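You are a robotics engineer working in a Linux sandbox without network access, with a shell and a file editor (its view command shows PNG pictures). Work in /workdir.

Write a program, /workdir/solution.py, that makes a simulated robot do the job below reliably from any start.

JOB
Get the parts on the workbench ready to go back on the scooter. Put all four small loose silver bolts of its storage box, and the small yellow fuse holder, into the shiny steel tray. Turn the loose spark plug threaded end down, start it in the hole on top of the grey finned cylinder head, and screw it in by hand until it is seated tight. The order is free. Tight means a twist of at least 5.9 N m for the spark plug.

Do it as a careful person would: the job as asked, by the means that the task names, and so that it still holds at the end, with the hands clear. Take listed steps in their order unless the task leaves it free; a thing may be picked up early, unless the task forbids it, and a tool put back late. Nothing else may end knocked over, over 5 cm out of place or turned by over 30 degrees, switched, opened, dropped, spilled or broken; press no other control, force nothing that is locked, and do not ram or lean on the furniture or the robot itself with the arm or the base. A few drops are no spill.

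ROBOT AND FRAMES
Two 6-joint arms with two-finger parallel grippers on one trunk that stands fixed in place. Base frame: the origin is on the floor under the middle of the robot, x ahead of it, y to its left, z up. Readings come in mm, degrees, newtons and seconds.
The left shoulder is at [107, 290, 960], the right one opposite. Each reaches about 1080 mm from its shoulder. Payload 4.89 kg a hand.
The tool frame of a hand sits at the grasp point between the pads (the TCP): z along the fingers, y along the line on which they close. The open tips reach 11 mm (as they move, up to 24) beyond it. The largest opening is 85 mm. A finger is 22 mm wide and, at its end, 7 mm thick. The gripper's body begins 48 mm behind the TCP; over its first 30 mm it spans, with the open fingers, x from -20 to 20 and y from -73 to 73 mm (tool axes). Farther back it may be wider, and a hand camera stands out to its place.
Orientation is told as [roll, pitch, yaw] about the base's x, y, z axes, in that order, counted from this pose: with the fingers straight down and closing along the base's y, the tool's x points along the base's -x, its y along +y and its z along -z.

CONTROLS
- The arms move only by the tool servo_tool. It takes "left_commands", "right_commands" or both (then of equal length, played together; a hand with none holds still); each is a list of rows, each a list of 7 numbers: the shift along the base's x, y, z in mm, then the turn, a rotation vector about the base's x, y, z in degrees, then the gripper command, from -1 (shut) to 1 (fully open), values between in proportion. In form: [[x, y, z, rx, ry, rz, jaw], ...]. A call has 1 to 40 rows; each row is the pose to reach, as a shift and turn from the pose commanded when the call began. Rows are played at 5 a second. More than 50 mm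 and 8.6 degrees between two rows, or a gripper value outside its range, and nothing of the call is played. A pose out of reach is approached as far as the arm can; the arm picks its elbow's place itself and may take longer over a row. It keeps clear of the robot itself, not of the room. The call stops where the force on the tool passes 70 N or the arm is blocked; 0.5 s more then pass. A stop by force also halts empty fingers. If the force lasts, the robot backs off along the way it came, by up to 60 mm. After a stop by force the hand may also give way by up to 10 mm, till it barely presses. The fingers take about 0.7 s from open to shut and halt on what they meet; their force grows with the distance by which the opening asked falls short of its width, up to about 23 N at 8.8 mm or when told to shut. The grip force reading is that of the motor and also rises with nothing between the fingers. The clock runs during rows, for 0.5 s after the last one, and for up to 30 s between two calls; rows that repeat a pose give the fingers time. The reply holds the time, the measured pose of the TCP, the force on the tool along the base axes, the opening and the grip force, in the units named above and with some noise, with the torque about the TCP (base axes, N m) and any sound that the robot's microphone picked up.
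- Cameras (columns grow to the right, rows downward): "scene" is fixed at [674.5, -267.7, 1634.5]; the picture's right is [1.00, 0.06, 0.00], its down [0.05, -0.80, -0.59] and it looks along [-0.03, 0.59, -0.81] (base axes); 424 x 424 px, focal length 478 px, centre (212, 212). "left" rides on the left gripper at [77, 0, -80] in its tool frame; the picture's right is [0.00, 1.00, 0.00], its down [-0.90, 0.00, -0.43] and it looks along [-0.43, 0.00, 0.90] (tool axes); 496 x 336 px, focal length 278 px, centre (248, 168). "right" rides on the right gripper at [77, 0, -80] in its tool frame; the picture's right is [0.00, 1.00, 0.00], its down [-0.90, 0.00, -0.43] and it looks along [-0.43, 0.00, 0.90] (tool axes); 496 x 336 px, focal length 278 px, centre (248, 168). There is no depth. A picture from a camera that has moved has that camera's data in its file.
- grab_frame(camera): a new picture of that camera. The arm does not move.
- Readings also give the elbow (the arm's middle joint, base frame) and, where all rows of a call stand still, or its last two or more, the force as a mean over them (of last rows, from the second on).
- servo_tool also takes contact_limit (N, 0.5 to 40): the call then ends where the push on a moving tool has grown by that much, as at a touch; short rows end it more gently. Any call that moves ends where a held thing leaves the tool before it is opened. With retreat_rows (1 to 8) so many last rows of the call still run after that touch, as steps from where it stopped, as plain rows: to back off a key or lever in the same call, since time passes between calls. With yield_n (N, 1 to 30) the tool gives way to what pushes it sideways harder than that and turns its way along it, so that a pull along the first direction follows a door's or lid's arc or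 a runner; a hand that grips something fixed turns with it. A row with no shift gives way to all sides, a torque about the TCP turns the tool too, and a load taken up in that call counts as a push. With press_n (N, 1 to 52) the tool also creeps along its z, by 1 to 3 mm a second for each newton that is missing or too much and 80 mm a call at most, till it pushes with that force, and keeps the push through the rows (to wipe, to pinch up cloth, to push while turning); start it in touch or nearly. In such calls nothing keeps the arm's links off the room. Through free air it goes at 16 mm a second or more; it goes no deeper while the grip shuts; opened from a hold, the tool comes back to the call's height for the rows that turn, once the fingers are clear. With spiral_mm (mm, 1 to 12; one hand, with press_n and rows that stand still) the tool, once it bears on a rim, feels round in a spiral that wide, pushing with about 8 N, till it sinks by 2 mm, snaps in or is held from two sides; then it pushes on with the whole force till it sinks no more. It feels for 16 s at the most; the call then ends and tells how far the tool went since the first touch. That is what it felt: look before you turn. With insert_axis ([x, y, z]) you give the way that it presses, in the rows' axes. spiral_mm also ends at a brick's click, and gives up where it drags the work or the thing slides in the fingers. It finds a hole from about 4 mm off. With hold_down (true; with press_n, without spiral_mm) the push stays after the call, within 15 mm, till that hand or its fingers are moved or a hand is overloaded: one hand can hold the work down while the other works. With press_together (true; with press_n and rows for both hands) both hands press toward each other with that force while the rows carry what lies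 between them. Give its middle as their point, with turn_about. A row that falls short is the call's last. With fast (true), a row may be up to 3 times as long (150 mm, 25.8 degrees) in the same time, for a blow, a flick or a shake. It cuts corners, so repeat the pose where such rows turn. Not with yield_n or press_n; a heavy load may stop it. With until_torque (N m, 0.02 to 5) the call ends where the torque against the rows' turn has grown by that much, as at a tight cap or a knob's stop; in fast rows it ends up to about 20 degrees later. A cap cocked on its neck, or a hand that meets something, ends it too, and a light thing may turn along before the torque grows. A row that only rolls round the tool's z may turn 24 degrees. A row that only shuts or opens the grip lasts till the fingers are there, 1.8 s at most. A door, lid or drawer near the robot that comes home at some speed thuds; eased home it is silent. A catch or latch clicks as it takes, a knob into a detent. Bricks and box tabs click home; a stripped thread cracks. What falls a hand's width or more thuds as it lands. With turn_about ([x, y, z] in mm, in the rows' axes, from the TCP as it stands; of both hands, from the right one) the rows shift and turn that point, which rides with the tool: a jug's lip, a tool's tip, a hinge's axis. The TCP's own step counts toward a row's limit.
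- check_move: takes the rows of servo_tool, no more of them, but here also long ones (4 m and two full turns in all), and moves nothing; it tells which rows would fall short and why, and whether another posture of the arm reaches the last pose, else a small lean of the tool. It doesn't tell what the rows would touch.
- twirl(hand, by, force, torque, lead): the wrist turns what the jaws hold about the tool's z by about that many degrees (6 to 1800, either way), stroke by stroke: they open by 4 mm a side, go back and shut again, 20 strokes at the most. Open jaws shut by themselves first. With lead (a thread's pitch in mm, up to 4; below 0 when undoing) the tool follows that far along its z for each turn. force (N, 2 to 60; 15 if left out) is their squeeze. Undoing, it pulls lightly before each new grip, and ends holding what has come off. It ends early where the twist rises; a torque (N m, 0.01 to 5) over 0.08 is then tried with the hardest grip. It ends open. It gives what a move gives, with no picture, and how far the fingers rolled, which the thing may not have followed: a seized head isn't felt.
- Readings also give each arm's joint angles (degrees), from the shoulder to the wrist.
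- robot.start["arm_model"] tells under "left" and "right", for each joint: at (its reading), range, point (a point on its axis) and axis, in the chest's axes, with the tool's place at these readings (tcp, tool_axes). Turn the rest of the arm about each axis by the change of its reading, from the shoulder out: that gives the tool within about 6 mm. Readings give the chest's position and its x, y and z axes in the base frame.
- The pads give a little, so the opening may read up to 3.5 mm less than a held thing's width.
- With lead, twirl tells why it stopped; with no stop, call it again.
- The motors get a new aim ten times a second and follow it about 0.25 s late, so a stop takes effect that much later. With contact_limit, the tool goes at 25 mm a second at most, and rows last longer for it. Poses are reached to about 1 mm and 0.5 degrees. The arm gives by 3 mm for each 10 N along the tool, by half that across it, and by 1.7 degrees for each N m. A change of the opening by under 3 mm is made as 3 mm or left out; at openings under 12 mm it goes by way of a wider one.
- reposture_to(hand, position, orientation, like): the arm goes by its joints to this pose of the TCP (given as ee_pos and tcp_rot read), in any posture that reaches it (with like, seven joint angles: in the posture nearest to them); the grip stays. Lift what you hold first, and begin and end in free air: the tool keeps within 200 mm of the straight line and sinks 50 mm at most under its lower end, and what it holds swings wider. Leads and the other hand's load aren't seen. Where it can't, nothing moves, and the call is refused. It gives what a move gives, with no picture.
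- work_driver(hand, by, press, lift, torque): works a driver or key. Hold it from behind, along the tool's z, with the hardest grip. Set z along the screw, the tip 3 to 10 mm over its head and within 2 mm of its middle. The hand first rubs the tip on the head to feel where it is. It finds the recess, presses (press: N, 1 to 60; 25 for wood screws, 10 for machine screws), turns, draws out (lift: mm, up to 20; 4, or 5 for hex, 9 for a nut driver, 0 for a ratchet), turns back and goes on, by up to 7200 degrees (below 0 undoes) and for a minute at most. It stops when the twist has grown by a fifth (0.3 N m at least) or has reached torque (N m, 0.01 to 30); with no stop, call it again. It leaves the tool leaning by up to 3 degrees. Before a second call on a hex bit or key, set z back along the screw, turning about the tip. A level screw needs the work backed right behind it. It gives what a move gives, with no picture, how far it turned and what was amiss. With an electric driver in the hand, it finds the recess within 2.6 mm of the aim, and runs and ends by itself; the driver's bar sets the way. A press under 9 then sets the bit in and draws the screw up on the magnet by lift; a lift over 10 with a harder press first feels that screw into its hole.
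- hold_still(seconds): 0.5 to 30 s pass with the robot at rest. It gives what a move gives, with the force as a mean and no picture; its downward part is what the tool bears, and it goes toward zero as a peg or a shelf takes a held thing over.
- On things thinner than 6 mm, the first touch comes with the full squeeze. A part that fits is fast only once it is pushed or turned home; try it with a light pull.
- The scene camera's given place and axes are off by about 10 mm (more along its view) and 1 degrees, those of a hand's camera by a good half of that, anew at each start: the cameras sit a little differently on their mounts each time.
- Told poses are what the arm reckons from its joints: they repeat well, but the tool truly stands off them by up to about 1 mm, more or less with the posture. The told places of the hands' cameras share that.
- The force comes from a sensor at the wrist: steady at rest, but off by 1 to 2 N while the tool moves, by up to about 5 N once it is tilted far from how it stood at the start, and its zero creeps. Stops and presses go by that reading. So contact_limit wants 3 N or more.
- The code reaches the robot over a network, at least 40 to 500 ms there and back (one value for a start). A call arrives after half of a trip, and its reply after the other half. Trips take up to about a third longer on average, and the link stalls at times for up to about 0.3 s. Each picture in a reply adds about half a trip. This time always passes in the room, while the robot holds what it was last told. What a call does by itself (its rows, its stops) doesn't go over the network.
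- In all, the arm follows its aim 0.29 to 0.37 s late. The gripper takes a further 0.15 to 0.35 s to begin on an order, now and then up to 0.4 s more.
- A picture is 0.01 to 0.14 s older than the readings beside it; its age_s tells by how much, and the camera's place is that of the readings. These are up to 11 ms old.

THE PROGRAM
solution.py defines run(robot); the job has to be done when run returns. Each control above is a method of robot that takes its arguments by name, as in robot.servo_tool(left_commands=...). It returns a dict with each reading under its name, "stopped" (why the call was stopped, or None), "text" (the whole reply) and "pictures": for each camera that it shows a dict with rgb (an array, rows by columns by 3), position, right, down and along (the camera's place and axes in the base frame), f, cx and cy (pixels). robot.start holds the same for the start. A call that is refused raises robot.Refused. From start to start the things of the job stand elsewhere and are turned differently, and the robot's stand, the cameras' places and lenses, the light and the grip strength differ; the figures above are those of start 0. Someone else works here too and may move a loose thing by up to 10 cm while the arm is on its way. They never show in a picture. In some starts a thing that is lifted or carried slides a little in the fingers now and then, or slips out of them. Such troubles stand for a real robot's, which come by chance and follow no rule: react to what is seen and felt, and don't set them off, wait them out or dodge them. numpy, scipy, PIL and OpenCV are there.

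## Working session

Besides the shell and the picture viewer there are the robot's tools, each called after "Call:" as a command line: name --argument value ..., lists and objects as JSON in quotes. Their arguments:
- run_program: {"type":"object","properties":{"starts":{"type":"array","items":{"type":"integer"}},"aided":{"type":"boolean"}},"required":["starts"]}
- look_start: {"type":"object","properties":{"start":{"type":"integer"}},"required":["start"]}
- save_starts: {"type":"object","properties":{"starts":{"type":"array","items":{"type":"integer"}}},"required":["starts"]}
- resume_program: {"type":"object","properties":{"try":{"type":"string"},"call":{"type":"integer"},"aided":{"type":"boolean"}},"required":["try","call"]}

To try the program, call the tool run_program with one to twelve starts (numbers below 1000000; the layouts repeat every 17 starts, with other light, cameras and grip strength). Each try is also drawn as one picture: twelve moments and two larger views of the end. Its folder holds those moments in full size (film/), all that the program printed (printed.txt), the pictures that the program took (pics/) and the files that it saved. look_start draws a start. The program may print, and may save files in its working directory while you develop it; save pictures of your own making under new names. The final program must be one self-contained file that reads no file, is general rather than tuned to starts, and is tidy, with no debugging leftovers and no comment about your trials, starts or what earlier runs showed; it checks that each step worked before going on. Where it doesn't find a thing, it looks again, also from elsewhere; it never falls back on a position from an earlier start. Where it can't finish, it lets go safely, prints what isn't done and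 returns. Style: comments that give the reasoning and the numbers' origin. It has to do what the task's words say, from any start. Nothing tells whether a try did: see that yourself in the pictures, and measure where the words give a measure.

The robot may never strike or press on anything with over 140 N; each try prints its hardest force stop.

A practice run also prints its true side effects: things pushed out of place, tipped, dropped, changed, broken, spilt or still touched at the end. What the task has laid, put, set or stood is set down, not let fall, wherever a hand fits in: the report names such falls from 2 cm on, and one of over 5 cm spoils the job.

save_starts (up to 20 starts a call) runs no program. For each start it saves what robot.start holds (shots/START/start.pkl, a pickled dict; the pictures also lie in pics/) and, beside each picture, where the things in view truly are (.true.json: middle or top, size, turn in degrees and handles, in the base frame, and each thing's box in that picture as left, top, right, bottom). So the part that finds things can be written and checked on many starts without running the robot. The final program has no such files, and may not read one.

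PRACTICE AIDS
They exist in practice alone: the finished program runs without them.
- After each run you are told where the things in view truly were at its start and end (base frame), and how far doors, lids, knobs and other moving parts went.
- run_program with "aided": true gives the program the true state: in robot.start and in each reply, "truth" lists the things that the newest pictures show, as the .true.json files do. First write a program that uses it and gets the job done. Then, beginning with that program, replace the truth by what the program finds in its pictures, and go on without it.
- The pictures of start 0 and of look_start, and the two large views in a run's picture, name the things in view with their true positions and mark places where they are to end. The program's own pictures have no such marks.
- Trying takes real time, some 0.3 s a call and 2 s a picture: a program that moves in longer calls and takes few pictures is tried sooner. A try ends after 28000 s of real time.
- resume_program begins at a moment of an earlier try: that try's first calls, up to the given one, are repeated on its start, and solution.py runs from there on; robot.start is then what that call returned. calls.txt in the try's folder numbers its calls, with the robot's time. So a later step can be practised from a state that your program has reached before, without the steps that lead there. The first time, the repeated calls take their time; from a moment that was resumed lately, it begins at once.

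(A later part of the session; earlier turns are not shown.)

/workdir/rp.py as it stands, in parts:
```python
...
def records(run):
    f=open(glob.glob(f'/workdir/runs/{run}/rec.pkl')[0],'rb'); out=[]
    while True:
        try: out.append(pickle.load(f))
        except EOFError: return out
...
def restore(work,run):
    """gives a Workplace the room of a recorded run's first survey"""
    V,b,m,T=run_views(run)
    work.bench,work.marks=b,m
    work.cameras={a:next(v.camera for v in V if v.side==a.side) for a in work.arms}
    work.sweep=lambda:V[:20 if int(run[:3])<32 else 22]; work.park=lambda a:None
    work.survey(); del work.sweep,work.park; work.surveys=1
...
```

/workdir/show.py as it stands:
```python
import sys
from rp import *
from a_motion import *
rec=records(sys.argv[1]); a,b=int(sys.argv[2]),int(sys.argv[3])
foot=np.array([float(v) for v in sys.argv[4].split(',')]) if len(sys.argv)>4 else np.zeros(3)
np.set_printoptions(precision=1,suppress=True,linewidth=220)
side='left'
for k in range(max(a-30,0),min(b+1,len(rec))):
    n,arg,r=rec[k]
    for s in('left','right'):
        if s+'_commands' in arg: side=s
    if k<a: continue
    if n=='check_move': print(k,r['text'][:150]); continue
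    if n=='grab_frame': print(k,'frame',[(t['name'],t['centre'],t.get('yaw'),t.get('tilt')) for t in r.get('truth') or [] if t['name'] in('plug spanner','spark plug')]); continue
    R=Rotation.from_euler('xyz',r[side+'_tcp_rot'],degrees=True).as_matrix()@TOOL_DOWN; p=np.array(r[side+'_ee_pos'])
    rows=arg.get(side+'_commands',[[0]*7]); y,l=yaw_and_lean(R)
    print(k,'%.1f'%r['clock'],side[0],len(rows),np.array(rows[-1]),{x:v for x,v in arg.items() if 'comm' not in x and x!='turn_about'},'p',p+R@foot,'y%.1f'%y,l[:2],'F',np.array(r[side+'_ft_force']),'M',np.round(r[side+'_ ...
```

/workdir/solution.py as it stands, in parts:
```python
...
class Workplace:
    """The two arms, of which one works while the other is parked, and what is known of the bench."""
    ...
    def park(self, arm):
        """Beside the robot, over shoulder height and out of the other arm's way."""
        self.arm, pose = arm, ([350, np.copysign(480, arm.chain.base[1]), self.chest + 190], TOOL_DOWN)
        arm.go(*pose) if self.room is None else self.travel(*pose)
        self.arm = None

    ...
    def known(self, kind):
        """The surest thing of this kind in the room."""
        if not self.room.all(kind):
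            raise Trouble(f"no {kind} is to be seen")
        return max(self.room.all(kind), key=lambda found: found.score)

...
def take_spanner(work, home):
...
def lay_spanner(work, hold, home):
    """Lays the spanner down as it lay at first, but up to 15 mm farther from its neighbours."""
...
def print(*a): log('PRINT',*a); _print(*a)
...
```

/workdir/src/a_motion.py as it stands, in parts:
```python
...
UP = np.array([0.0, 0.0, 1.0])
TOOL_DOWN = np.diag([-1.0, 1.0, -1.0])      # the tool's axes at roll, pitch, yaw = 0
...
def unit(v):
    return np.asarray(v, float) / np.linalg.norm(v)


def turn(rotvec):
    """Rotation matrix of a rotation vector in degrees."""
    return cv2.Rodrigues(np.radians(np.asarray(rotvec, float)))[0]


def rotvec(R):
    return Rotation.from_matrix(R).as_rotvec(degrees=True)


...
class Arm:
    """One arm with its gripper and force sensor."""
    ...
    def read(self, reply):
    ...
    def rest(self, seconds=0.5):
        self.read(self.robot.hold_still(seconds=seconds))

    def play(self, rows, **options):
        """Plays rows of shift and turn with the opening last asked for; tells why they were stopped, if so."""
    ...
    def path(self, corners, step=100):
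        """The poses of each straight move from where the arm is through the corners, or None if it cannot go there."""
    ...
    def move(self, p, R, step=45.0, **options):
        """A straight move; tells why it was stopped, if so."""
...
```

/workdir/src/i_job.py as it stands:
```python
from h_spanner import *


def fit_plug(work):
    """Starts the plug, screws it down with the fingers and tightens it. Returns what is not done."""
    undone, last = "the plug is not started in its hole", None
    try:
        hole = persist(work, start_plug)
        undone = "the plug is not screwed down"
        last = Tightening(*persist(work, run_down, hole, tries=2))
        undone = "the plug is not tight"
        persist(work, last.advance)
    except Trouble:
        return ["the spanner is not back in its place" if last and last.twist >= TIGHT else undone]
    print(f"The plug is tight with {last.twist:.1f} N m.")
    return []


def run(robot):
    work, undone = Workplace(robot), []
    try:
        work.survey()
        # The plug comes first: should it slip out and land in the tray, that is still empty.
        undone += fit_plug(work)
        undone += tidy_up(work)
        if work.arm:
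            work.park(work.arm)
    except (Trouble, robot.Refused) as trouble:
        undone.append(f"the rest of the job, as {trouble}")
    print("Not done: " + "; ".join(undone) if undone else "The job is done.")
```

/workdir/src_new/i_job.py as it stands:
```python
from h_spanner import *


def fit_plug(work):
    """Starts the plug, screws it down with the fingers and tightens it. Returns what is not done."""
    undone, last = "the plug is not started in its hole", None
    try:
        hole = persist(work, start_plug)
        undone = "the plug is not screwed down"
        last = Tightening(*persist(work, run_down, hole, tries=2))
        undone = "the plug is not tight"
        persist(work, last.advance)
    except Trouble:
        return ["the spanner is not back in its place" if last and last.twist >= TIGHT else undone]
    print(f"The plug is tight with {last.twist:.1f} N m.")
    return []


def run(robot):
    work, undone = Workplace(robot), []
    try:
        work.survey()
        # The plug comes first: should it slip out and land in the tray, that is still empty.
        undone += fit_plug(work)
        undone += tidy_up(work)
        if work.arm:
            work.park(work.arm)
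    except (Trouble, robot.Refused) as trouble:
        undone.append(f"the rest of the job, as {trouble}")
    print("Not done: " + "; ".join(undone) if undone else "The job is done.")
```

```bash
cd /workdir && python show.py 036_start10 288 311; python - <<'E'
from rp import *
for run,k in (('036_start11',328),('036_start16',436),('034_start13',312),('036_start10',309),('030_start10',281),('035_start5',1040)):
    r=records(run); print(run,len(r[k][1].get('left_commands',[])),r[k][2]['clock']-r[k-1][2]['clock'],r[k][2]['text'][:420].replace('\n',' | '))
E
```

```text
288 579.6 l 1 [0 0 0 0 0 0 0] {'seconds': 0.5} p [ 891.   258.2 1001.4] y-90.2 [0.1 0.3] F [ 0.5 -0.2  0.3] M [0.03, 0.06, -0.03] w 85.2 
289 frame [('plug spanner', [890.0, 207.0, 811.0], 0.0, 94), ('spark plug', [800.0, -80.0, 912.0], 154.0, 0)]
290 every row is in reach
291 585.1 l 5 [  -7.   -76.8 -132.4   27.6  -14.8    3.1   -0.4] {} p [884.2 181.2 868.5] y-87.1 [14.2 28. ] F [1.1 0.6 0. ] M [-0.06, 0.13, 0.02] w 24.0 
292 586.2 l 1 [-0.2  0.2 -9.5  0.2 -0.   0.2 -0.4] {} p [884.2 181.1 859.5] y-87.2 [14.1 28.1] F [0.8 0.3 0.2] M [0.0, 0.07, 0.05] w 24.0 
293 587.3 l 1 [-0.2  0.3 -0.5  0.1 -0.   0.2 -0.4] {} p [884.2 181.3 858. ] y-86.7 [14.1 28.7] F [ 1.   0.2 -0.7] M [0.09, 0.07, 0.06] w 24.0 
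294 588.4 l 1 [-0.2  0.1  1.  -0.4  0.2 -0.3 -0.4] {} p [883.8 181.2 859.3] y-87.3 [14.2 27.9] F [ 1.3  0.3 -0.6] M [0.04, 0.11, 0.05] w 24.0 
295 590.9 l 8 [  0.2   0.2 -28.3   0.3  -0.1   0.3  -0.4] {'contact_limit': 4} p [884.1 181.7 830.9] y-86.7 [14.1 28.7] F [ 0.9 -0.4 -0.1] M [0.14, 0.09, 0.07] w 24.0 
296 592.2 l 1 [ 0.   0.   0.   0.   0.   0.  -0.6] {} p [884.  181.7 830.9] y-86.7 [14.1 28.7] F [ 0.9 -0.3 -0.1] M [0.12, 0.08, 0.07] w 15.2 
297 593.7 l 3 [ 0.6  0.9 -2.  -0.4  0.2 -0.3 -0.6] {'contact_limit': 4} p [884.5 182.6 829.3] y-87.3 [14. 28.] F [ 0.4  0.1 -0.4] M [0.05, 0.0, 0.0] w 15.2 
298 595.3 l 1 [ 0.  0.  0.  0.  0.  0. -1.] {} p [884.5 182.6 829.3] y-87.2 [14. 28.] F [ 0.6  0.4 -0.6] M [0.02, 0.01, 0.0] w 11.6 
299 596.4 l 1 [ 0.   0.   3.   0.2 -0.2  0.2 -1. ] {} p [884.8 183.1 831.3] y-86.8 [14.1 28.7] F [ 1.3 -0.4 -3.6] M [0.07, 0.13, 0.08] w 11.6 
300 597.5 l 1 [ 9.  15.6  0.  -0.4  0.1 -0.2 -1. ] {} p [893.8 198.7 832.2] y-87.2 [14.4 27.9] F [ 1.1  0.4 -3.1] M [-0.01, 0.08, 0.04] w 11.6 
301 every row is in reach
302 600.7 l 6 [  0.   0. 250.   0.  -0.   0.  -1.] {} p [ 893.3  197.7 1082.5] y-87.3 [14.3 28. ] F [ 0.6  0.1 -3.5] M [0.01, 0.07, 0.03] w 11.6 
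303 601.9 l 1 [-18.8   6.1  19.7  -0.1  -0.1   0.1  -1. ] {} p [ 875.2  205.  1101.5] y-87.2 [14.2 28. ] F [ 0.6  0.6 -4.1] M [0.02, 0.02, 0.03] w 11.6 
304 606.8 l 20 [ -95.8 -292.6    0.7  -70.   -76.1   70.1   -1. ] {} p [ 778.9  -88.3 1102.6] y19.3 [62.9 22.2] F [-0.5  1.5 -4.1] M [-0.11, -0.16, -0.19] w 11.6 
305 607.9 l 1 [  0.5   0.7 -42.4   0.    0.    0.1  -1. ] {} p [ 779.4  -88.2 1060. ] y19.8 [62.9 22.7] F [ 0.1  1.1 -4.7] M [-0.07, -0.18, -0.1] w 11.6 
306 609.0 l 1 [-0.   0.6  0.2 -0.   0.2 -0.3 -1. ] {} p [ 779.7  -87.1 1060.4] y19.2 [63.1 22. ] F [ 0.2  1.7 -4.3] M [-0.13, -0.13, -0.17] w 11.6 
307 611.9 l 23 [ -0.3  -0.5 -68.2   0.    0.1   0.3  -1. ] {'contact_limit': 5} p [ 779.7  -86.9 1036.6] y19.3 [63.  22.1] F [ 1.2  1.3 -1.8] M [-0.11, -0.26, -0.15] w 11.6 STOP
308 613.2 l 1 [0 0 0 0 0 0 0] {'seconds': 0.5} p [ 779.6  -87.  1036.6] y19.3 [63.  22.1] F [ 0.7  1.3 -1.6] M [-0.08, -0.32, -0.15] w 11.6 
309 620.7 l 2 [ 0.  0.  0.  0.  0.  0. -1.] {'press_n': 6, 'insert_axis': [0, 0, -1], 'spiral_mm': 6} p [ 781.   -90.7 1033.8] y19.2 [62.9 22.1] F [ 0.2  1.5 -1.5] M [-0.09, -0.24, -0.18] w 0.0 STOP
310 621.9 l 1 [ 0.  0. 10. -0. -0.  0. -1.] {} p [ 780.9  -90.5 1043.7] y19.2 [62.9 22.1] F [ 0.   2.1 -2.7] M [-0.06, -0.4, -0.23] w 0.0 
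311 626.2 l 17 [-430.9  570.5  106.4  -11.3   66.   -17.    -1. ] {} p [ 349.2  479.1 1150.3] y-0.0 [ 0.5 -0.3] F [-0.2  0.5 -0.3] M [-0.08, -0.05, -0.03] w 0.0 
036_start11 15 4.399999999999977 clock: 688.0 | left_ee_pos: [718.7, 133.5, 1101.5] | left_tcp_rot: [16.5, 27.2, -84.0] | left_ft_force: [0.5, -0.7, 0.6] | left_moment: [0.01, 0.04, 0.12] | left_grip_width: 0.0 | left_grip_force: 29.4 | left_joint angles: [22.9, 30.9, 0.0, 62.2, 95.5, 121.4, -65.8] | left_elbow: [257.9, 329.0, 1325.0] | right_ee_pos: [349.5, -480.1, 1150.6] | right_tcp_rot: [0.2, 0.1, 0.1] | right_ft_force: [0.8, -0.1, -0.2] | right_moment: [0.03, 0.09, 0.
036_start16 19 4.800000000000068 clock: 830.1 | left_ee_pos: [770.8, 183.3, 1102.7] | left_tcp_rot: [16.1, 27.5, -84.3] | left_ft_force: [0.0, 0.7, 1.2] | left_moment: [-0.18, 0.0, 0.04] | left_grip_width: 0.0 | left_grip_force: 19.1 | left_joint angles: [17.7, 34.1, 0.0, 57.6, 97.0, 121.1, -72.0] | left_elbow: [284.8, 341.1, 1311.9] | right_ee_pos: [350.4, -479.8, 1149.8] | right_tcp_rot: [-0.1, 0.0, 0.3] | right_ft_force: [0.8, -0.4, 0.3] | right_moment: [0.07, 0.09, -0.
034_start13 19 4.5 clock: 580.8 | left_ee_pos: [767.9, 181.1, 1102.0] | left_tcp_rot: [17.2, 27.2, -82.9] | left_ft_force: [-0.2, -1.6, -0.4] | left_moment: [0.18, -0.05, 0.0] | left_grip_width: 0.0 | left_grip_force: 27.7 | left_joint angles: [18.1, 33.7, 0.0, 58.6, 97.8, 121.4, -70.6] | left_elbow: [281.9, 340.0, 1314.0] | right_ee_pos: [350.4, -479.7, 1150.7] | right_tcp_rot: [0.2, 0.0, -0.2] | right_ft_force: [0.4, 0.0, 0.1] | right_moment: [0.02, 0.07, -
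036_start10 2 7.5 clock: 620.7 | left_ee_pos: [781.0, -90.7, 1033.8] | left_tcp_rot: [0.2, -66.7, 19.1] | left_ft_force: [0.2, 1.5, -1.5] | left_mean force: [0.95, 1.58, 1.1] | left_moment: [-0.09, -0.24, -0.18] | left_grip_width: 0.0 | left_grip_force: 28.5 | left_joint angles: [38.9, 53.8, 0.0, 60.1, 164.7, 141.3, 32.4] | left_elbow: [323.0, 199.0, 1210.9] | right_ee_pos: [349.9, -479.4, 1150.7] | right_tcp_rot: [-0.4, -0.1, 0.3] | right_ft_force: [-0.3, 0
030_start10 6 1.8999999999999773 clock: 589.8 | left_ee_pos: [885.0, 201.0, 968.5] | left_tcp_rot: [17.1, 27.4, -83.0] | left_ft_force: [1.4, 0.0, -1.0] | left_moment: [0.09, 0.08, 0.08] | left_grip_width: 0.0 | left_grip_force: 29.4 | left_joint angles: [14.3, 52.8, 0.0, 45.4, 105.9, 121.1, -75.1] | left_elbow: [386.0, 329.9, 1217.0] | right_ee_pos: [350.4, -479.5, 1150.2] | right_tcp_rot: [-0.3, 0.1, 0.2] | right_ft_force: [-0.5, 0.1, 0.0] | right_moment: [0.01, -0.05, 0Traceback (most recent call last):
  File "<stdin>", line 3, in <module>
KeyError: 'clock'
```

```bash
cd /workdir && sed -n 320,332p runs/036_start11/calls.txt | cut -c1-200; cat > exp1.py <<'E'
import sys; sys.path.insert(0,'/workdir'); sys.path.insert(0,'/workdir/src')
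from rp import *
from a_motion import *
np.set_printoptions(precision=1,suppress=True,linewidth=200)
def run(robot):
    rec=records('036_start11'); arm=Arm(robot,'left'); arm.opening=0
    def look(tag):
        r=robot.grab_frame(camera='left')
        t=[t for t in r.get('truth') or [] if t['name']=='plug spanner']
        print(tag,'p',arm.p,'w',arm.width,'F',arm.force,'M',arm.moment*100,[((np.array(x['centre'])-arm.p)@arm.R,x['yaw'],x['tilt']) for x in t])
    look('start')
    for k in 326,327:
        r=robot.servo_tool(**rec[k][1]); arm.read(r); print(k,r['stopped'])
    look('up')
    r=robot.servo_tool(**rec[328][1]); arm.read(r); print(328,r['stopped'],r['text'][-600:])
    look('end')
E
cp exp1.py solution.py
```

```text
320 668.5 s servo_tool
321 669.7 s servo_tool
322 670.9 s servo_tool
323 673.5 s servo_tool
324 675.3 s servo_tool
325 680.5 s servo_tool
326 682.5 s servo_tool
327 683.6 s servo_tool
328 688.0 s servo_tool
329 692.0 s servo_tool
330 693.6 s servo_tool
331 695.0 s hold_still
332 695.3 s grab_frame
```

Call:
resume_program --try "036_start11" --call 325 --aided true

```text
start 11: the program ran to its end; ended at 689 s after 6 calls; force stops 0; side effects: plug spanner was dropped, not set down; picture: runs/037_start11/film.png
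truly, at the start (base frame, mm): box bolt middle [350.0, -307.0, 807.0], turned -93.0 degrees; parts tray middle [450.0, -220.0, 812.0], turned -90.0 degrees; box bolt middle [320.0, -227.0, 807.0], turned -96.0 degrees; box bolt middle [303.0, 35.0, 811.0], turned -102.0 degrees; box bolt middle [373.0, -144.0, 811.0], turned -133.0 degrees; fuse holder middle [365.0, 16.0, 806.0], turned -2.0 degrees; cylinder head middle [650.0, -130.0, 849.0], turned -90.0 degrees; spark plug middle [416.0, -70.0, 808.0], turned -90.0 degrees; drive case cover middle [550.0, 119.0, 813.0], turned -90.0 degrees; 8 mm T-wrench middle [565.0, -402.0, 806.0], turned 0.0 degrees; scooter battery middle [670.0, -350.0, 850.0], turned -15.0 degrees; plug spanner middle [740.0, 157.0, 811.0], turned 0.0 degrees
truly, at the end (base frame, mm): box bolt middle [350.0, -307.0, 807.0], turned -93.0 degrees; parts tray middle [450.0, -220.0, 812.0], turned -90.0 degrees; box bolt middle [320.0, -227.0, 807.0], turned -96.0 degrees; box bolt middle [303.0, 35.0, 811.0], turned -102.0 degrees; box bolt middle [373.0, -144.0, 811.0], turned -133.0 degrees; fuse holder middle [365.0, 16.0, 806.0], turned -2.0 degrees; cylinder head middle [650.0, -130.0, 849.0], turned -90.0 degrees; lid middle [910.0, 210.0, 1015.0], turned -80.0 degrees; motor oil bottle middle [910.0, 210.0, 911.0], turned -80.0 degrees; plug spanner middle [743.0, 187.0, 811.0], turned -9.0 degrees; funnel middle [890.0, 50.0, 862.0], turned -90.0 degrees; drive case cover middle [550.0, 119.0, 813.0], turned -90.0 degrees; spark plug middle [650.0, -130.0, 912.0], turned 141.0 degrees; measuring jug middle [890.0, -150.0, 872.0], turned -90.0 degrees; 8 mm T-wrench middle [565.0, -402.0, 806.0], turned 0.0 degrees
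start p [ 638.5 -111.4 1061. ] w 11.5 F [-2.1  4.3 -4.3] M [-44. -24.  -5.] [(array([13.5, -0.4, 29.2]), 18.0, 0)]
326 None
327 None
up p [ 639.  -111.7 1100.5] w 11.5 F [-2.4  4.6 -3.8] M [-43. -23.  -3.] [(array([13.1,  0.2, 28.9]), 18.0, 0)]
328 stopped in row 15 (left hand): the held thing left the tool; the commanded pose is now the measured one ]
left_elbow: [257.0, 329.9, 1326.1]
right_ee_pos: [349.6, -480.0, 1150.6]
right_tcp_rot: [0.2, 0.1, 0.1]
right_ft_force: [0.6, -0.8, 0.4]
right_moment: [0.12, 0.06, 0.02]
right_grip_width: 85.2
right_grip_force: 0.1
right_joint angles: [-38.7, -31.4, 0.0, 111.1, 79.5, 89.9, -38.8]
right_elbow: [-108.0, -275.8, 1323.0]
left joints allow a turn about the tool's z of: [110.0, -240.0]
chest position: [-0.0, -0.0, 960.0]
chest axes: [[1.0, 0.0, 0.0], [0.0, 1.0, 0.0], [0.0, 0.0, 1.0]]
heard: thud
stopped in row 15 (left hand): the held thing left the tool; the commanded pose is now the measured one
end p [ 718.   133.5 1102.1] w 0.0 F [ 1.2 -1.1  1.2] M [ 2. 16. 18.] [(array([-87.1, -52. , 279.2]), -9.0, 93)]
```

```bash
cd /workdir && cat > exp1.py <<'E'
import sys; sys.path.insert(0,'/workdir'); sys.path.insert(0,'/workdir/src')
from rp import *
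from a_motion import *
np.set_printoptions(precision=1,suppress=True,linewidth=200)
def run(robot):
    rec=records('036_start11'); arm=Arm(robot,'left'); arm.opening=0
    def look(tag):
        r=robot.grab_frame(camera='left'); arm.read(r) if 'left_ee_pos' in r else 0
        t=[t for t in r.get('truth') or [] if t['name']=='plug spanner']
        print(tag,'p',arm.p,'w',arm.width,'F',arm.force,[((np.array(x['centre'])-arm.p)@arm.R,x['yaw'],x['tilt']) for x in t])
    for k in 326,327:
        r=robot.servo_tool(**rec[k][1]); arm.read(r)
    look('up')
    p0,R0=arm.p,arm.R
    rows=np.array(rec[328][1]['left_commands'])
    for k in 4,8,11,13,14:
        s=arm.move(p0+rows[k,:3],turn(rows[k,3:6])@R0); look(f'{k} {s}')
        if s: return
    for _ in range(3):
        arm.rest(3); look('rest')
E
cp exp1.py solution.py
```

```text
(no output)
```

Call:
resume_program --try "036_start11" --call 325 --aided true

```text
start 11: the program ran to its end; ended at 708 s after 19 calls; force stops 0; side effects: plug spanner was pushed out of place; plug spanner is still touched; picture: runs/038_start11/film.png
truly, at the start (base frame, mm): box bolt middle [350.0, -307.0, 807.0], turned -93.0 degrees; parts tray middle [450.0, -220.0, 812.0], turned -90.0 degrees; box bolt middle [320.0, -227.0, 807.0], turned -96.0 degrees; box bolt middle [303.0, 35.0, 811.0], turned -102.0 degrees; box bolt middle [373.0, -144.0, 811.0], turned -133.0 degrees; fuse holder middle [365.0, 16.0, 806.0], turned -2.0 degrees; cylinder head middle [650.0, -130.0, 849.0], turned -90.0 degrees; spark plug middle [416.0, -70.0, 808.0], turned -90.0 degrees; drive case cover middle [550.0, 119.0, 813.0], turned -90.0 degrees; 8 mm T-wrench middle [565.0, -402.0, 806.0], turned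 0.0 degrees; scooter battery middle [670.0, -350.0, 850.0], turned -15.0 degrees; plug spanner middle [740.0, 157.0, 811.0], turned 0.0 degrees
truly, at the end (base frame, mm): box bolt middle [350.0, -307.0, 807.0], turned -93.0 degrees; parts tray middle [450.0, -220.0, 812.0], turned -90.0 degrees; box bolt middle [320.0, -227.0, 807.0], turned -96.0 degrees; box bolt middle [303.0, 35.0, 811.0], turned -102.0 degrees; box bolt middle [373.0, -144.0, 811.0], turned -133.0 degrees; fuse holder middle [365.0, 16.0, 806.0], turned -2.0 degrees; cylinder head middle [650.0, -130.0, 849.0], turned -90.0 degrees; plug spanner middle [724.0, 159.0, 1083.0], turned -1.0 degrees; lid middle [910.0, 210.0, 1015.0], turned -80.0 degrees; motor oil bottle middle [910.0, 210.0, 911.0], turned -80.0 degrees; funnel middle [890.0, 50.0, 862.0], turned -90.0 degrees; drive case cover middle [550.0, 119.0, 813.0], turned -90.0 degrees; spark plug middle [650.0, -130.0, 912.0], turned 141.0 degrees; measuring jug middle [890.0, -150.0, 872.0], turned -90.0 degrees; 8 mm T-wrench middle [565.0, -402.0, 806.0], turned 0.0 degrees
up p [ 638.6 -111.7 1101.2] w 11.5 F [-2.4  4.4 -4. ] [(array([13.8, -0.4, 29. ]), 18.0, 0)]
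4 None p [ 665.3  -29.4 1101.5] w 11.5 F [-1.4  2.1 -3.6] [(array([13.2, -0.4, 29.4]), 15.0, 32)]
8 None p [ 686.3   34.6 1101.5] w 11.5 F [-0.7  0.8 -3.1] [(array([14. , -0.6, 29. ]), 8.0, 57)]
11 None p [ 702.4   84.3 1100.4] w 11.5 F [ 0.2 -0.1 -2.5] [(array([13.6,  0.1, 28.3]), 4.0, 76)]
13 None p [ 712.8  116.  1101.2] w 11.5 F [ 0.9 -0.9 -2.4] [(array([13.3,  0.3, 28.3]), 0.0, 89)]
14 None p [ 718.1  133.  1100.5] w 11.5 F [ 0.9 -1.  -2.3] [(array([14.3,  0.4, 28.5]), -1.0, 95)]
rest p [ 718.1  132.8 1101. ] w 11.5 F [ 0.5 -1.4 -2.2] [(array([14.2,  0.3, 29. ]), -1.0, 95)]
rest p [ 718.1  132.8 1101. ] w 11.5 F [ 0.7 -1.4 -1.8] [(array([14.2,  0.3, 29. ]), -1.0, 95)]
rest p [ 718.1  132.8 1101. ] w 11.5 F [ 0.8 -1.2 -2.1] [(array([14.2,  0.3, 29. ]), -1.0, 95)]
```

```bash
cd /workdir && cat > exp1.py <<'E'
import sys; sys.path.insert(0,'/workdir'); sys.path.insert(0,'/workdir/src')
from rp import *
from a_motion import *
np.set_printoptions(precision=1,suppress=True,linewidth=200)
def run(robot):
    rec=records('036_start11'); arm=Arm(robot,'left'); arm.opening=0
    def look(tag):
        r=robot.grab_frame(camera='left'); arm.read(r) if 'left_ee_pos' in r else 0
        t=[t for t in r.get('truth') or [] if t['name']=='plug spanner']
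        print(tag,'p',arm.p,'w',arm.width,'F',arm.force,[((np.array(x['centre'])-arm.p)@arm.R,x['centre'],x['yaw'],x['tilt']) for x in t])
    for k in 326,327:
        r=robot.servo_tool(**rec[k][1]); arm.read(r)
    arm.rest(6)
    p0,R0=arm.p,arm.R
    rows=np.array(rec[328][1]['left_commands'])[:,:6]
    print(np.diff(rows,axis=0)[[0,5,-1]])
    rows=np.vstack([rows]+[rows[-1]+k*np.r_[(rows[-1]-rows[-2])[:3],0,0,0] for k in range(1,9)])
    s=arm.play(rows); look(s)
E
cp exp1.py solution.py
```

```text
(no output)
```

Call:
resume_program --try "036_start11" --call 325 --aided true

```text
start 11: the program ran to its end; ended at 696 s after 5 calls; force stops 0; side effects: plug spanner on the floor; plug spanner was pushed out of place; plug spanner was dropped, not set down; picture: runs/039_start11/film.png
truly, at the start (base frame, mm): box bolt middle [350.0, -307.0, 807.0], turned -93.0 degrees; parts tray middle [450.0, -220.0, 812.0], turned -90.0 degrees; box bolt middle [320.0, -227.0, 807.0], turned -96.0 degrees; box bolt middle [303.0, 35.0, 811.0], turned -102.0 degrees; box bolt middle [373.0, -144.0, 811.0], turned -133.0 degrees; fuse holder middle [365.0, 16.0, 806.0], turned -2.0 degrees; cylinder head middle [650.0, -130.0, 849.0], turned -90.0 degrees; spark plug middle [416.0, -70.0, 808.0], turned -90.0 degrees; drive case cover middle [550.0, 119.0, 813.0], turned -90.0 degrees; 8 mm T-wrench middle [565.0, -402.0, 806.0], turned 0.0 degrees; scooter battery middle [670.0, -350.0, 850.0], turned -15.0 degrees; plug spanner middle [740.0, 157.0, 811.0], turned 0.0 degrees
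truly, at the end (base frame, mm): box bolt middle [350.0, -307.0, 807.0], turned -93.0 degrees; parts tray middle [450.0, -220.0, 812.0], turned -90.0 degrees; box bolt middle [320.0, -227.0, 807.0], turned -96.0 degrees; box bolt middle [303.0, 35.0, 811.0], turned -102.0 degrees; box bolt middle [373.0, -144.0, 811.0], turned -133.0 degrees; fuse holder middle [365.0, 16.0, 806.0], turned -2.0 degrees; cylinder head middle [650.0, -130.0, 849.0], turned -90.0 degrees; lid middle [910.0, 210.0, 1015.0], turned -80.0 degrees; motor oil bottle middle [910.0, 210.0, 911.0], turned -80.0 degrees; funnel middle [890.0, 50.0, 862.0], turned -90.0 degrees; drive case cover middle [550.0, 119.0, 813.0], turned -90.0 degrees; 8 mm T-wrench middle [565.0, -402.0, 806.0], turned 0.0 degrees; spark plug middle [650.0, -130.0, 912.0], turned 141.0 degrees
[[ 5.3 16.3 -0.   6.4  0.2 -0. ]
 [ 5.3 16.3 -0.   6.3  0.7 -0.7]
 [ 5.3 16.3 -0.   6.   1.8 -1.6]]
stopped in row 22 (left hand): the held thing left the tool; the commanded pose is now the measured one p [ 750.   230.3 1101.1] w 0.0 F [ 0.7 -1.2  1.2] []
```

```bash
cd /workdir && cat > exp1.py <<'E'
import sys; sys.path.insert(0,'/workdir'); sys.path.insert(0,'/workdir/src')
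from rp import *
from a_motion import *
np.set_printoptions(precision=1,suppress=True,linewidth=200)
def run(robot):
    rec=records('036_start11'); arm=Arm(robot,'left'); arm.opening=0
    def look(tag):
        r=robot.grab_frame(camera='left'); arm.read(r) if 'left_ee_pos' in r else 0
        t=[t for t in r.get('truth') or [] if t['name']=='plug spanner']
        print(tag,'p',arm.p,'w',arm.width,'F',arm.force,[((np.array(x['centre'])-arm.p)@arm.R,x['centre'],x['yaw'],x['tilt']) for x in t])
    for k in 326,327:
        r=robot.servo_tool(**rec[k][1]); arm.read(r)
    p0,R0=arm.p,arm.R
    rows=np.array(rec[328][1]['left_commands'])[:,:6]
    p1,R1=p0+rows[-1,:3],turn(rows[-1,3:])@R0
    def go(p,R,n,tag,ease=False):
        d,w=p-arm.p,rotvec(R@arm.R.T); s=np.arange(1,n+1)/n
        if ease: s=(1-np.cos(np.pi*s))/2
        s=arm.play([np.r_[d*k,w*k] for k in s]); look(f'{tag} {s}')
        if s: raise SystemExit
    try:
        go(p1,R0,15,'shift'); go(p0,R0,15,'shift back'); go(p1,R0,7,'shift fast')
        go(p1,R1,30,'eased turn',True); go(p1,R0,30,'eased back',True)
        go(p1,R1,15,'turn'); go(p1,R0,15,'back'); go(p1,R1,15,'turn'); go(p0,R0,15,'both back'); go(p1,R1,15,'both')
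    except SystemExit: pass
E
cp exp1.py solution.py
```

```text
(no output)
```

Call:
resume_program --try "036_start11" --call 325 --aided true

```text
start 11: the program ran to its end; ended at 735 s after 22 calls; force stops 0; side effects: plug spanner was pushed out of place; plug spanner is still touched; picture: runs/040_start11/film.png
truly, at the start (base frame, mm): box bolt middle [350.0, -307.0, 807.0], turned -93.0 degrees; parts tray middle [450.0, -220.0, 812.0], turned -90.0 degrees; box bolt middle [320.0, -227.0, 807.0], turned -96.0 degrees; box bolt middle [303.0, 35.0, 811.0], turned -102.0 degrees; box bolt middle [373.0, -144.0, 811.0], turned -133.0 degrees; fuse holder middle [365.0, 16.0, 806.0], turned -2.0 degrees; cylinder head middle [650.0, -130.0, 849.0], turned -90.0 degrees; spark plug middle [416.0, -70.0, 808.0], turned -90.0 degrees; drive case cover middle [550.0, 119.0, 813.0], turned -90.0 degrees; 8 mm T-wrench middle [565.0, -402.0, 806.0], turned 0.0 degrees; scooter battery middle [670.0, -350.0, 850.0], turned -15.0 degrees; plug spanner middle [740.0, 157.0, 811.0], turned 0.0 degrees
truly, at the end (base frame, mm): box bolt middle [350.0, -307.0, 807.0], turned -93.0 degrees; parts tray middle [450.0, -220.0, 812.0], turned -90.0 degrees; box bolt middle [320.0, -227.0, 807.0], turned -96.0 degrees; box bolt middle [303.0, 35.0, 811.0], turned -102.0 degrees; box bolt middle [373.0, -144.0, 811.0], turned -133.0 degrees; fuse holder middle [365.0, 16.0, 806.0], turned -2.0 degrees; cylinder head middle [650.0, -130.0, 849.0], turned -90.0 degrees; plug spanner middle [725.0, 174.0, 1079.0], turned -1.0 degrees; lid middle [910.0, 210.0, 1015.0], turned -80.0 degrees; motor oil bottle middle [910.0, 210.0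, 911.0], turned -80.0 degrees; funnel middle [890.0, 50.0, 862.0], turned -90.0 degrees; drive case cover middle [550.0, 119.0, 813.0], turned -90.0 degrees; spark plug middle [650.0, -130.0, 912.0], turned 141.0 degrees; measuring jug middle [890.0, -150.0, 872.0], turned -90.0 degrees; 8 mm T-wrench middle [565.0, -402.0, 806.0], turned 0.0 degrees
shift None p [ 718.8  133.1 1101.4] w 11.5 F [-2.4  3.7 -4.2] [(array([19.6, -0.4, 31.2]), [729.0, 115.0, 1071.0], 18.0, 0)]
shift back None p [ 638.1 -112.4 1101.4] w 11.5 F [-2.3  4.3 -3.9] [(array([24.9, -0.2, 34.2]), [649.0, -131.0, 1065.0], 18.0, 0)]
shift fast None p [ 718.3  133.4 1101.7] w 11.5 F [-2.4  4.  -3.8] [(array([25. , -0.1, 34.2]), [729.0, 115.0, 1065.0], 17.0, 0)]
eased turn None p [ 718.1  132.3 1100.6] w 11.5 F [ 1.2 -1.  -2.1] [(array([25.9,  0.4, 38.2]), [725.0, 173.0, 1080.0], -1.0, 92)]
eased back None p [ 717.8  133.5 1101.2] w 11.5 F [-2.4  3.7 -4.2] [(array([25.8,  0.2, 38.8]), [731.0, 112.0, 1062.0], 18.0, 3)]
turn None p [ 718.5  132.  1101. ] w 11.5 F [ 0.9 -0.9 -2.2] [(array([25.8, -0.4, 39.3]), [725.0, 173.0, 1079.0], -1.0, 91)]
back None p [ 718.2  133.5 1100.7] w 11.5 F [-1.8  4.3 -3.5] [(array([25. , -0.5, 39.3]), [731.0, 111.0, 1062.0], 18.0, 3)]
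turn None p [ 718.1  132.5 1101.3] w 11.5 F [ 0.6 -0.6 -2.1] [(array([26.3, -0. , 39.1]), [725.0, 174.0, 1080.0], -1.0, 91)]
both back None p [ 638.1 -111.8 1100.6] w 11.5 F [-2.5  4.6 -4. ] [(array([25.9, -0.2, 39.5]), [651.0, -134.0, 1061.0], 18.0, 3)]
both None p [ 718.2  132.9 1102.3] w 11.5 F [ 0.9 -1.3 -2.1] [(array([25.1, -0.3, 40.6]), [725.0, 174.0, 1079.0], -1.0, 91)]
```

```bash
cd /workdir && cat > exp1.py <<'E'
import sys; sys.path.insert(0,'/workdir'); sys.path.insert(0,'/workdir/src')
from rp import *
from i_job import *
np.set_printoptions(precision=1,suppress=True,linewidth=200)
def run(robot):
    rec=records('036_start11'); work=Workplace(robot); restore(work,'036_start11'); arm=work.arm=work.arms[0]; arm.opening=0
    for k in 326,327,328:
        r=robot.servo_tool(**rec[k][1]); arm.read(r); print(r['stopped'])
    home=work.known('spanner')
    hold=take_spanner(work,home); lay_spanner(work,hold,home); work.park(work.arm)
E
cp exp1.py solution.py
```

```text
(no output)
```

Call:
resume_program --try "036_start11" --call 325 --aided true

```text
start 11: the program ran to its end; ended at 786 s after 41 calls; force stops 0; side effects: plug spanner was dropped, not set down; picture: runs/041_start11/film.png
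truly, at the start (base frame, mm): box bolt middle [350.0, -307.0, 807.0], turned -93.0 degrees; parts tray middle [450.0, -220.0, 812.0], turned -90.0 degrees; box bolt middle [320.0, -227.0, 807.0], turned -96.0 degrees; box bolt middle [303.0, 35.0, 811.0], turned -102.0 degrees; box bolt middle [373.0, -144.0, 811.0], turned -133.0 degrees; fuse holder middle [365.0, 16.0, 806.0], turned -2.0 degrees; cylinder head middle [650.0, -130.0, 849.0], turned -90.0 degrees; spark plug middle [416.0, -70.0, 808.0], turned -90.0 degrees; drive case cover middle [550.0, 119.0, 813.0], turned -90.0 degrees; 8 mm T-wrench middle [565.0, -402.0, 806.0], turned 0.0 degrees; scooter battery middle [670.0, -350.0, 850.0], turned -15.0 degrees; plug spanner middle [740.0, 157.0, 811.0], turned 0.0 degrees
truly, at the end (base frame, mm): box bolt middle [350.0, -307.0, 807.0], turned -93.0 degrees; parts tray middle [450.0, -220.0, 812.0], turned -90.0 degrees; box bolt middle [320.0, -227.0, 807.0], turned -96.0 degrees; box bolt middle [303.0, 35.0, 811.0], turned -102.0 degrees; box bolt middle [373.0, -144.0, 811.0], turned -133.0 degrees; fuse holder middle [365.0, 16.0, 806.0], turned -2.0 degrees; cylinder head middle [650.0, -130.0, 849.0], turned -90.0 degrees; 8 mm T-wrench middle [565.0, -402.0, 806.0], turned 0.0 degrees
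None
None
None
```

View /workdir/runs/041_start11/film.png

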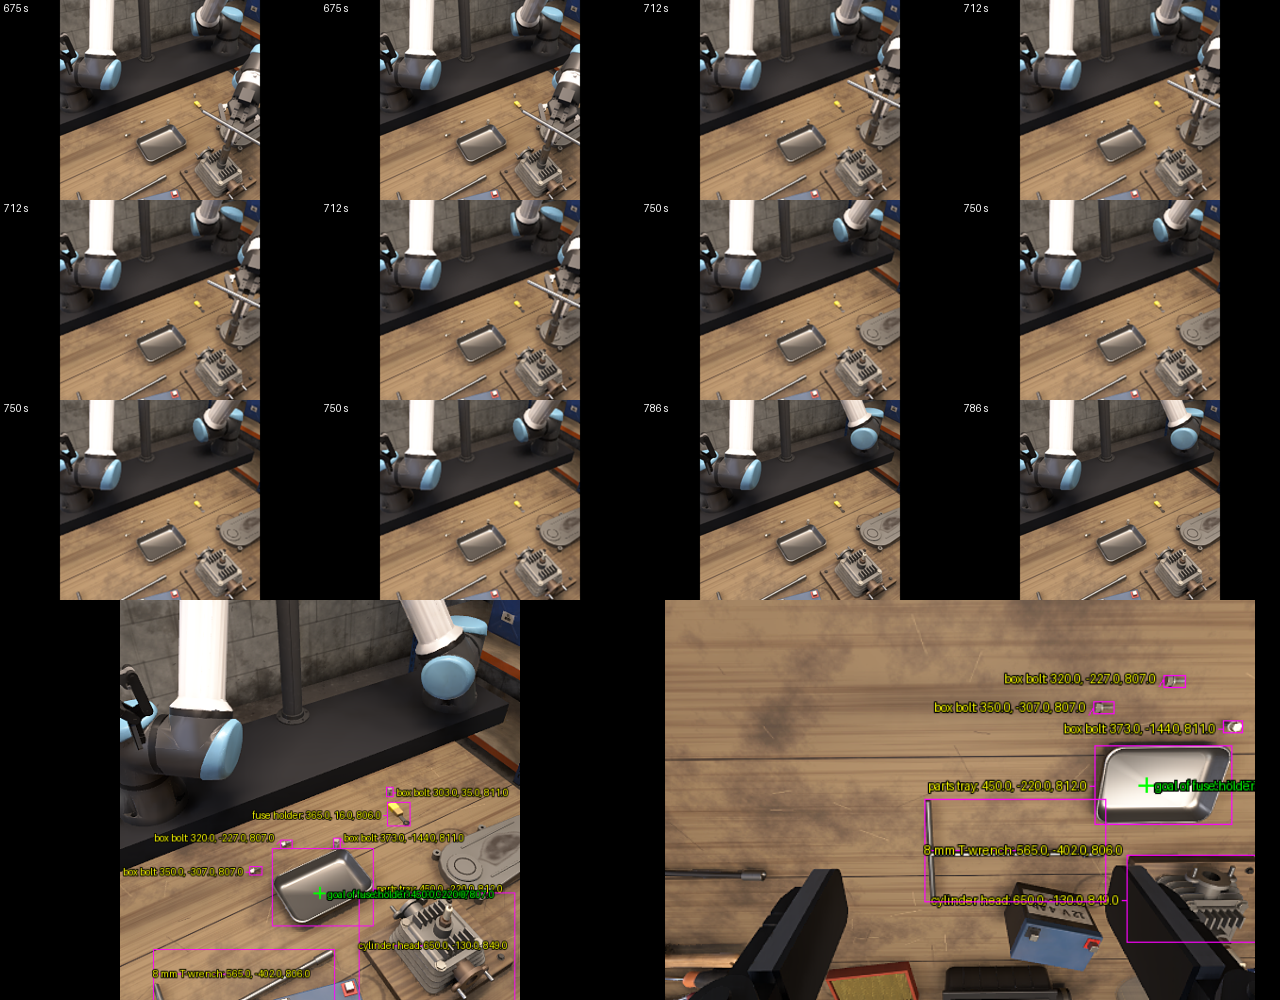

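```bash
cd /workdir && tail -45 runs/041_start11/calls.txt | tr '\n' ';'
```

```text
322 670.9 s servo_tool;323 673.5 s servo_tool;324 675.3 s servo_tool;325 680.5 s servo_tool;326 711.9 s servo_tool;327 713.1 s servo_tool;328 717.2 s servo_tool;329 717.8 s check_move;330 718.4 s check_move;331 720.7 s servo_tool;332 722.8 s servo_tool;333 724.1 s hold_still;334 724.4 s grab_frame;335 727.9 s check_move;336 729.8 s servo_tool;337 731.1 s hold_still;338 731.4 s grab_frame;339 734.9 s check_move;340 738.4 s servo_tool;341 739.7 s hold_still;342 740.1 s grab_frame;343 744.6 s check_move;344 748.5 s servo_tool;345 749.8 s hold_still;346 750.1 s grab_frame;347 753.9 s check_move;348 756.4 s servo_tool;349 757.6 s servo_tool;350 758.9 s servo_tool;351 760.0 s servo_tool;352 761.3 s servo_tool;353 763.7 s servo_tool;354 765.3 s servo_tool;355 766.9 s servo_tool;356 768.5 s servo_tool;357 769.8 s servo_tool;358 771.2 s servo_tool;359 773.0 s servo_tool;360 775.2 s servo_tool;361 776.6 s hold_still;362 777.8 s servo_tool;363 779.4 s servo_tool;364 780.6 s servo_tool;365 782.1 s servo_tool;366 786.1 s servo_tool;
```

```bash
cd /workdir
python - <<'E'
from rp import *
from a_motion import *
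import os,re
np.set_printoptions(precision=1,suppress=True,linewidth=220)
for d in sorted(glob.glob('runs/03[0-6]*')):
    if not os.path.exists(d+'/rec.pkl'): continue
    L=open(d+'/log.txt').read()
    m=re.search(r'#(\d+) fit_socket Hold\(\[(.*?)\] \[(.*?)\]\) \[(.*?)\]',L)
    if not m: continue
    n=int(m[1]); foot=np.array(m[3].split(),float); c=np.array(m[4].split(),float)
    rec=records(os.path.basename(d)); out=[]
    for k in range(n-12,n+1):
        name,a,r=rec[k]
        if name!='servo_tool': continue
        s='left' if 'left_commands' in a else 'right'
        R=Rotation.from_euler('xyz',r[s+'_tcp_rot'],degrees=True).as_matrix()@TOOL_DOWN; p=np.array(r[s+'_ee_pos'])+R@foot-c
        if 'contact_limit' in a or 'spiral_mm' in a: out.append(('S' if 'spiral_mm' in a else 'F')+str(p)+('stop' if r['stopped'] else ''))
        elif len(a[s+'_commands'])==3 and p[2]<30: out.append('%.1f'%(np.array(r[s+'_ft_force'])@unit(np.cross(R[:,2],UP))))
    print(d[5:],' '.join(out))
E
```

```text
(no output)
```

```bash
cd /workdir && python - <<'E'
from rp import *
from a_motion import *
import os,re
np.set_printoptions(precision=1,suppress=True,linewidth=220)
for d in sorted(glob.glob('runs/03[0-6]*')):
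    if not os.path.exists(d+'/rec.pkl'): continue
    L=open(d+'/log.txt').read()
    m=re.search(r'#(\d+) fit_socket +Hold\(\[(.*?)\] \[(.*?)\]\) \[(.*?)\]',L)
    if not m: continue
    n=int(m[1]); foot=np.array(m[3].split(),float); c=np.array(m[4].split(),float)
    rec=records(os.path.basename(d)); out=[]
    for k in range(n-12,n+1):
        name,a,r=rec[k]
        if name!='servo_tool': continue
        s='left' if 'left_commands' in a else 'right'
        R=Rotation.from_euler('xyz',r[s+'_tcp_rot'],degrees=True).as_matrix()@TOOL_DOWN; p=np.array(r[s+'_ee_pos'])+R@foot-c
        if 'contact_limit' in a or 'spiral_mm' in a: out.append(('S' if 'spiral_mm' in a else 'F')+str(p)+('stop' if r['stopped'] else ''))
        elif len(a[s+'_commands'])==3 and p[2]<30: out.append('%.1f'%(np.array(r[s+'_ft_force'])@unit(np.cross(R[:,2],UP))))
    print(d[5:],' '.join(out))
E
```

```text
030_start1 F[0.8 0.2 0.5]stop -4.7 1.8 -1.9
030_start10 F[ 88.2 363.2 -78.8] F[ 89.3 364.5 -81.6]
030_start13 F[ 0.5  0.  -0.7]stop 1.3 7.8 4.5
030_start6 F[1.  0.9 3.2]stop -1.3 5.1 1.3
034_start13 F[ 0.4 -0.   0.5]stop 0.4 7.3 3.7
034_start6 F[ 0.6 -0.9 14.7]stop -0.6 1.9 1.4
035_start1 F[-0.8  0.3 16.9]stop -1.7 1.7 -0.4
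035_start2 F[ 0.8  0.5 -0.1]stop -1.3 6.4 2.1
035_start3 F[ 1.  -0.6 -1.1]stop 0.2 5.3 1.8
035_start4 F[ 0.2 -0.8 11.5]stop -2.3 0.2 0.4
035_start5 F[ 90.4 365.8 -79.3] F[ 91.3 366.9 -81.3]
035_start7 F[ 0.6 -1.  23.9]stop 2.9 5.0 3.8
036_start10 F[ 89.8 364.8 -81.4] F[ 0.6  0.4 38.4]stop S[ 1.6 -3.2 35.6]stop
036_start11 F[-0.1 -0.8 34.6]stop S[ 3.6 -4.7  0.3]stop -4.4 0.4 -2.3
036_start12 F[ 0.8 -0.3 11.4]stop -3.7 2.2 -0.7
036_start14 F[ 0.6  0.2 11.5]stop -0.7 3.8 1.9
036_start15 F[0.5 0.6 1.6]stop -6.0 0.7 -3.2
036_start16 F[ 0.3 -0.  -0.7]stop -4.8 1.6 -2.1
036_start8 F[-0.2 -0.8  8.3]stop -4.0 1.3 -0.9
036_start9 F[ 1.2 -0.  11.3]stop -6.9 -1.8 -3.5
```

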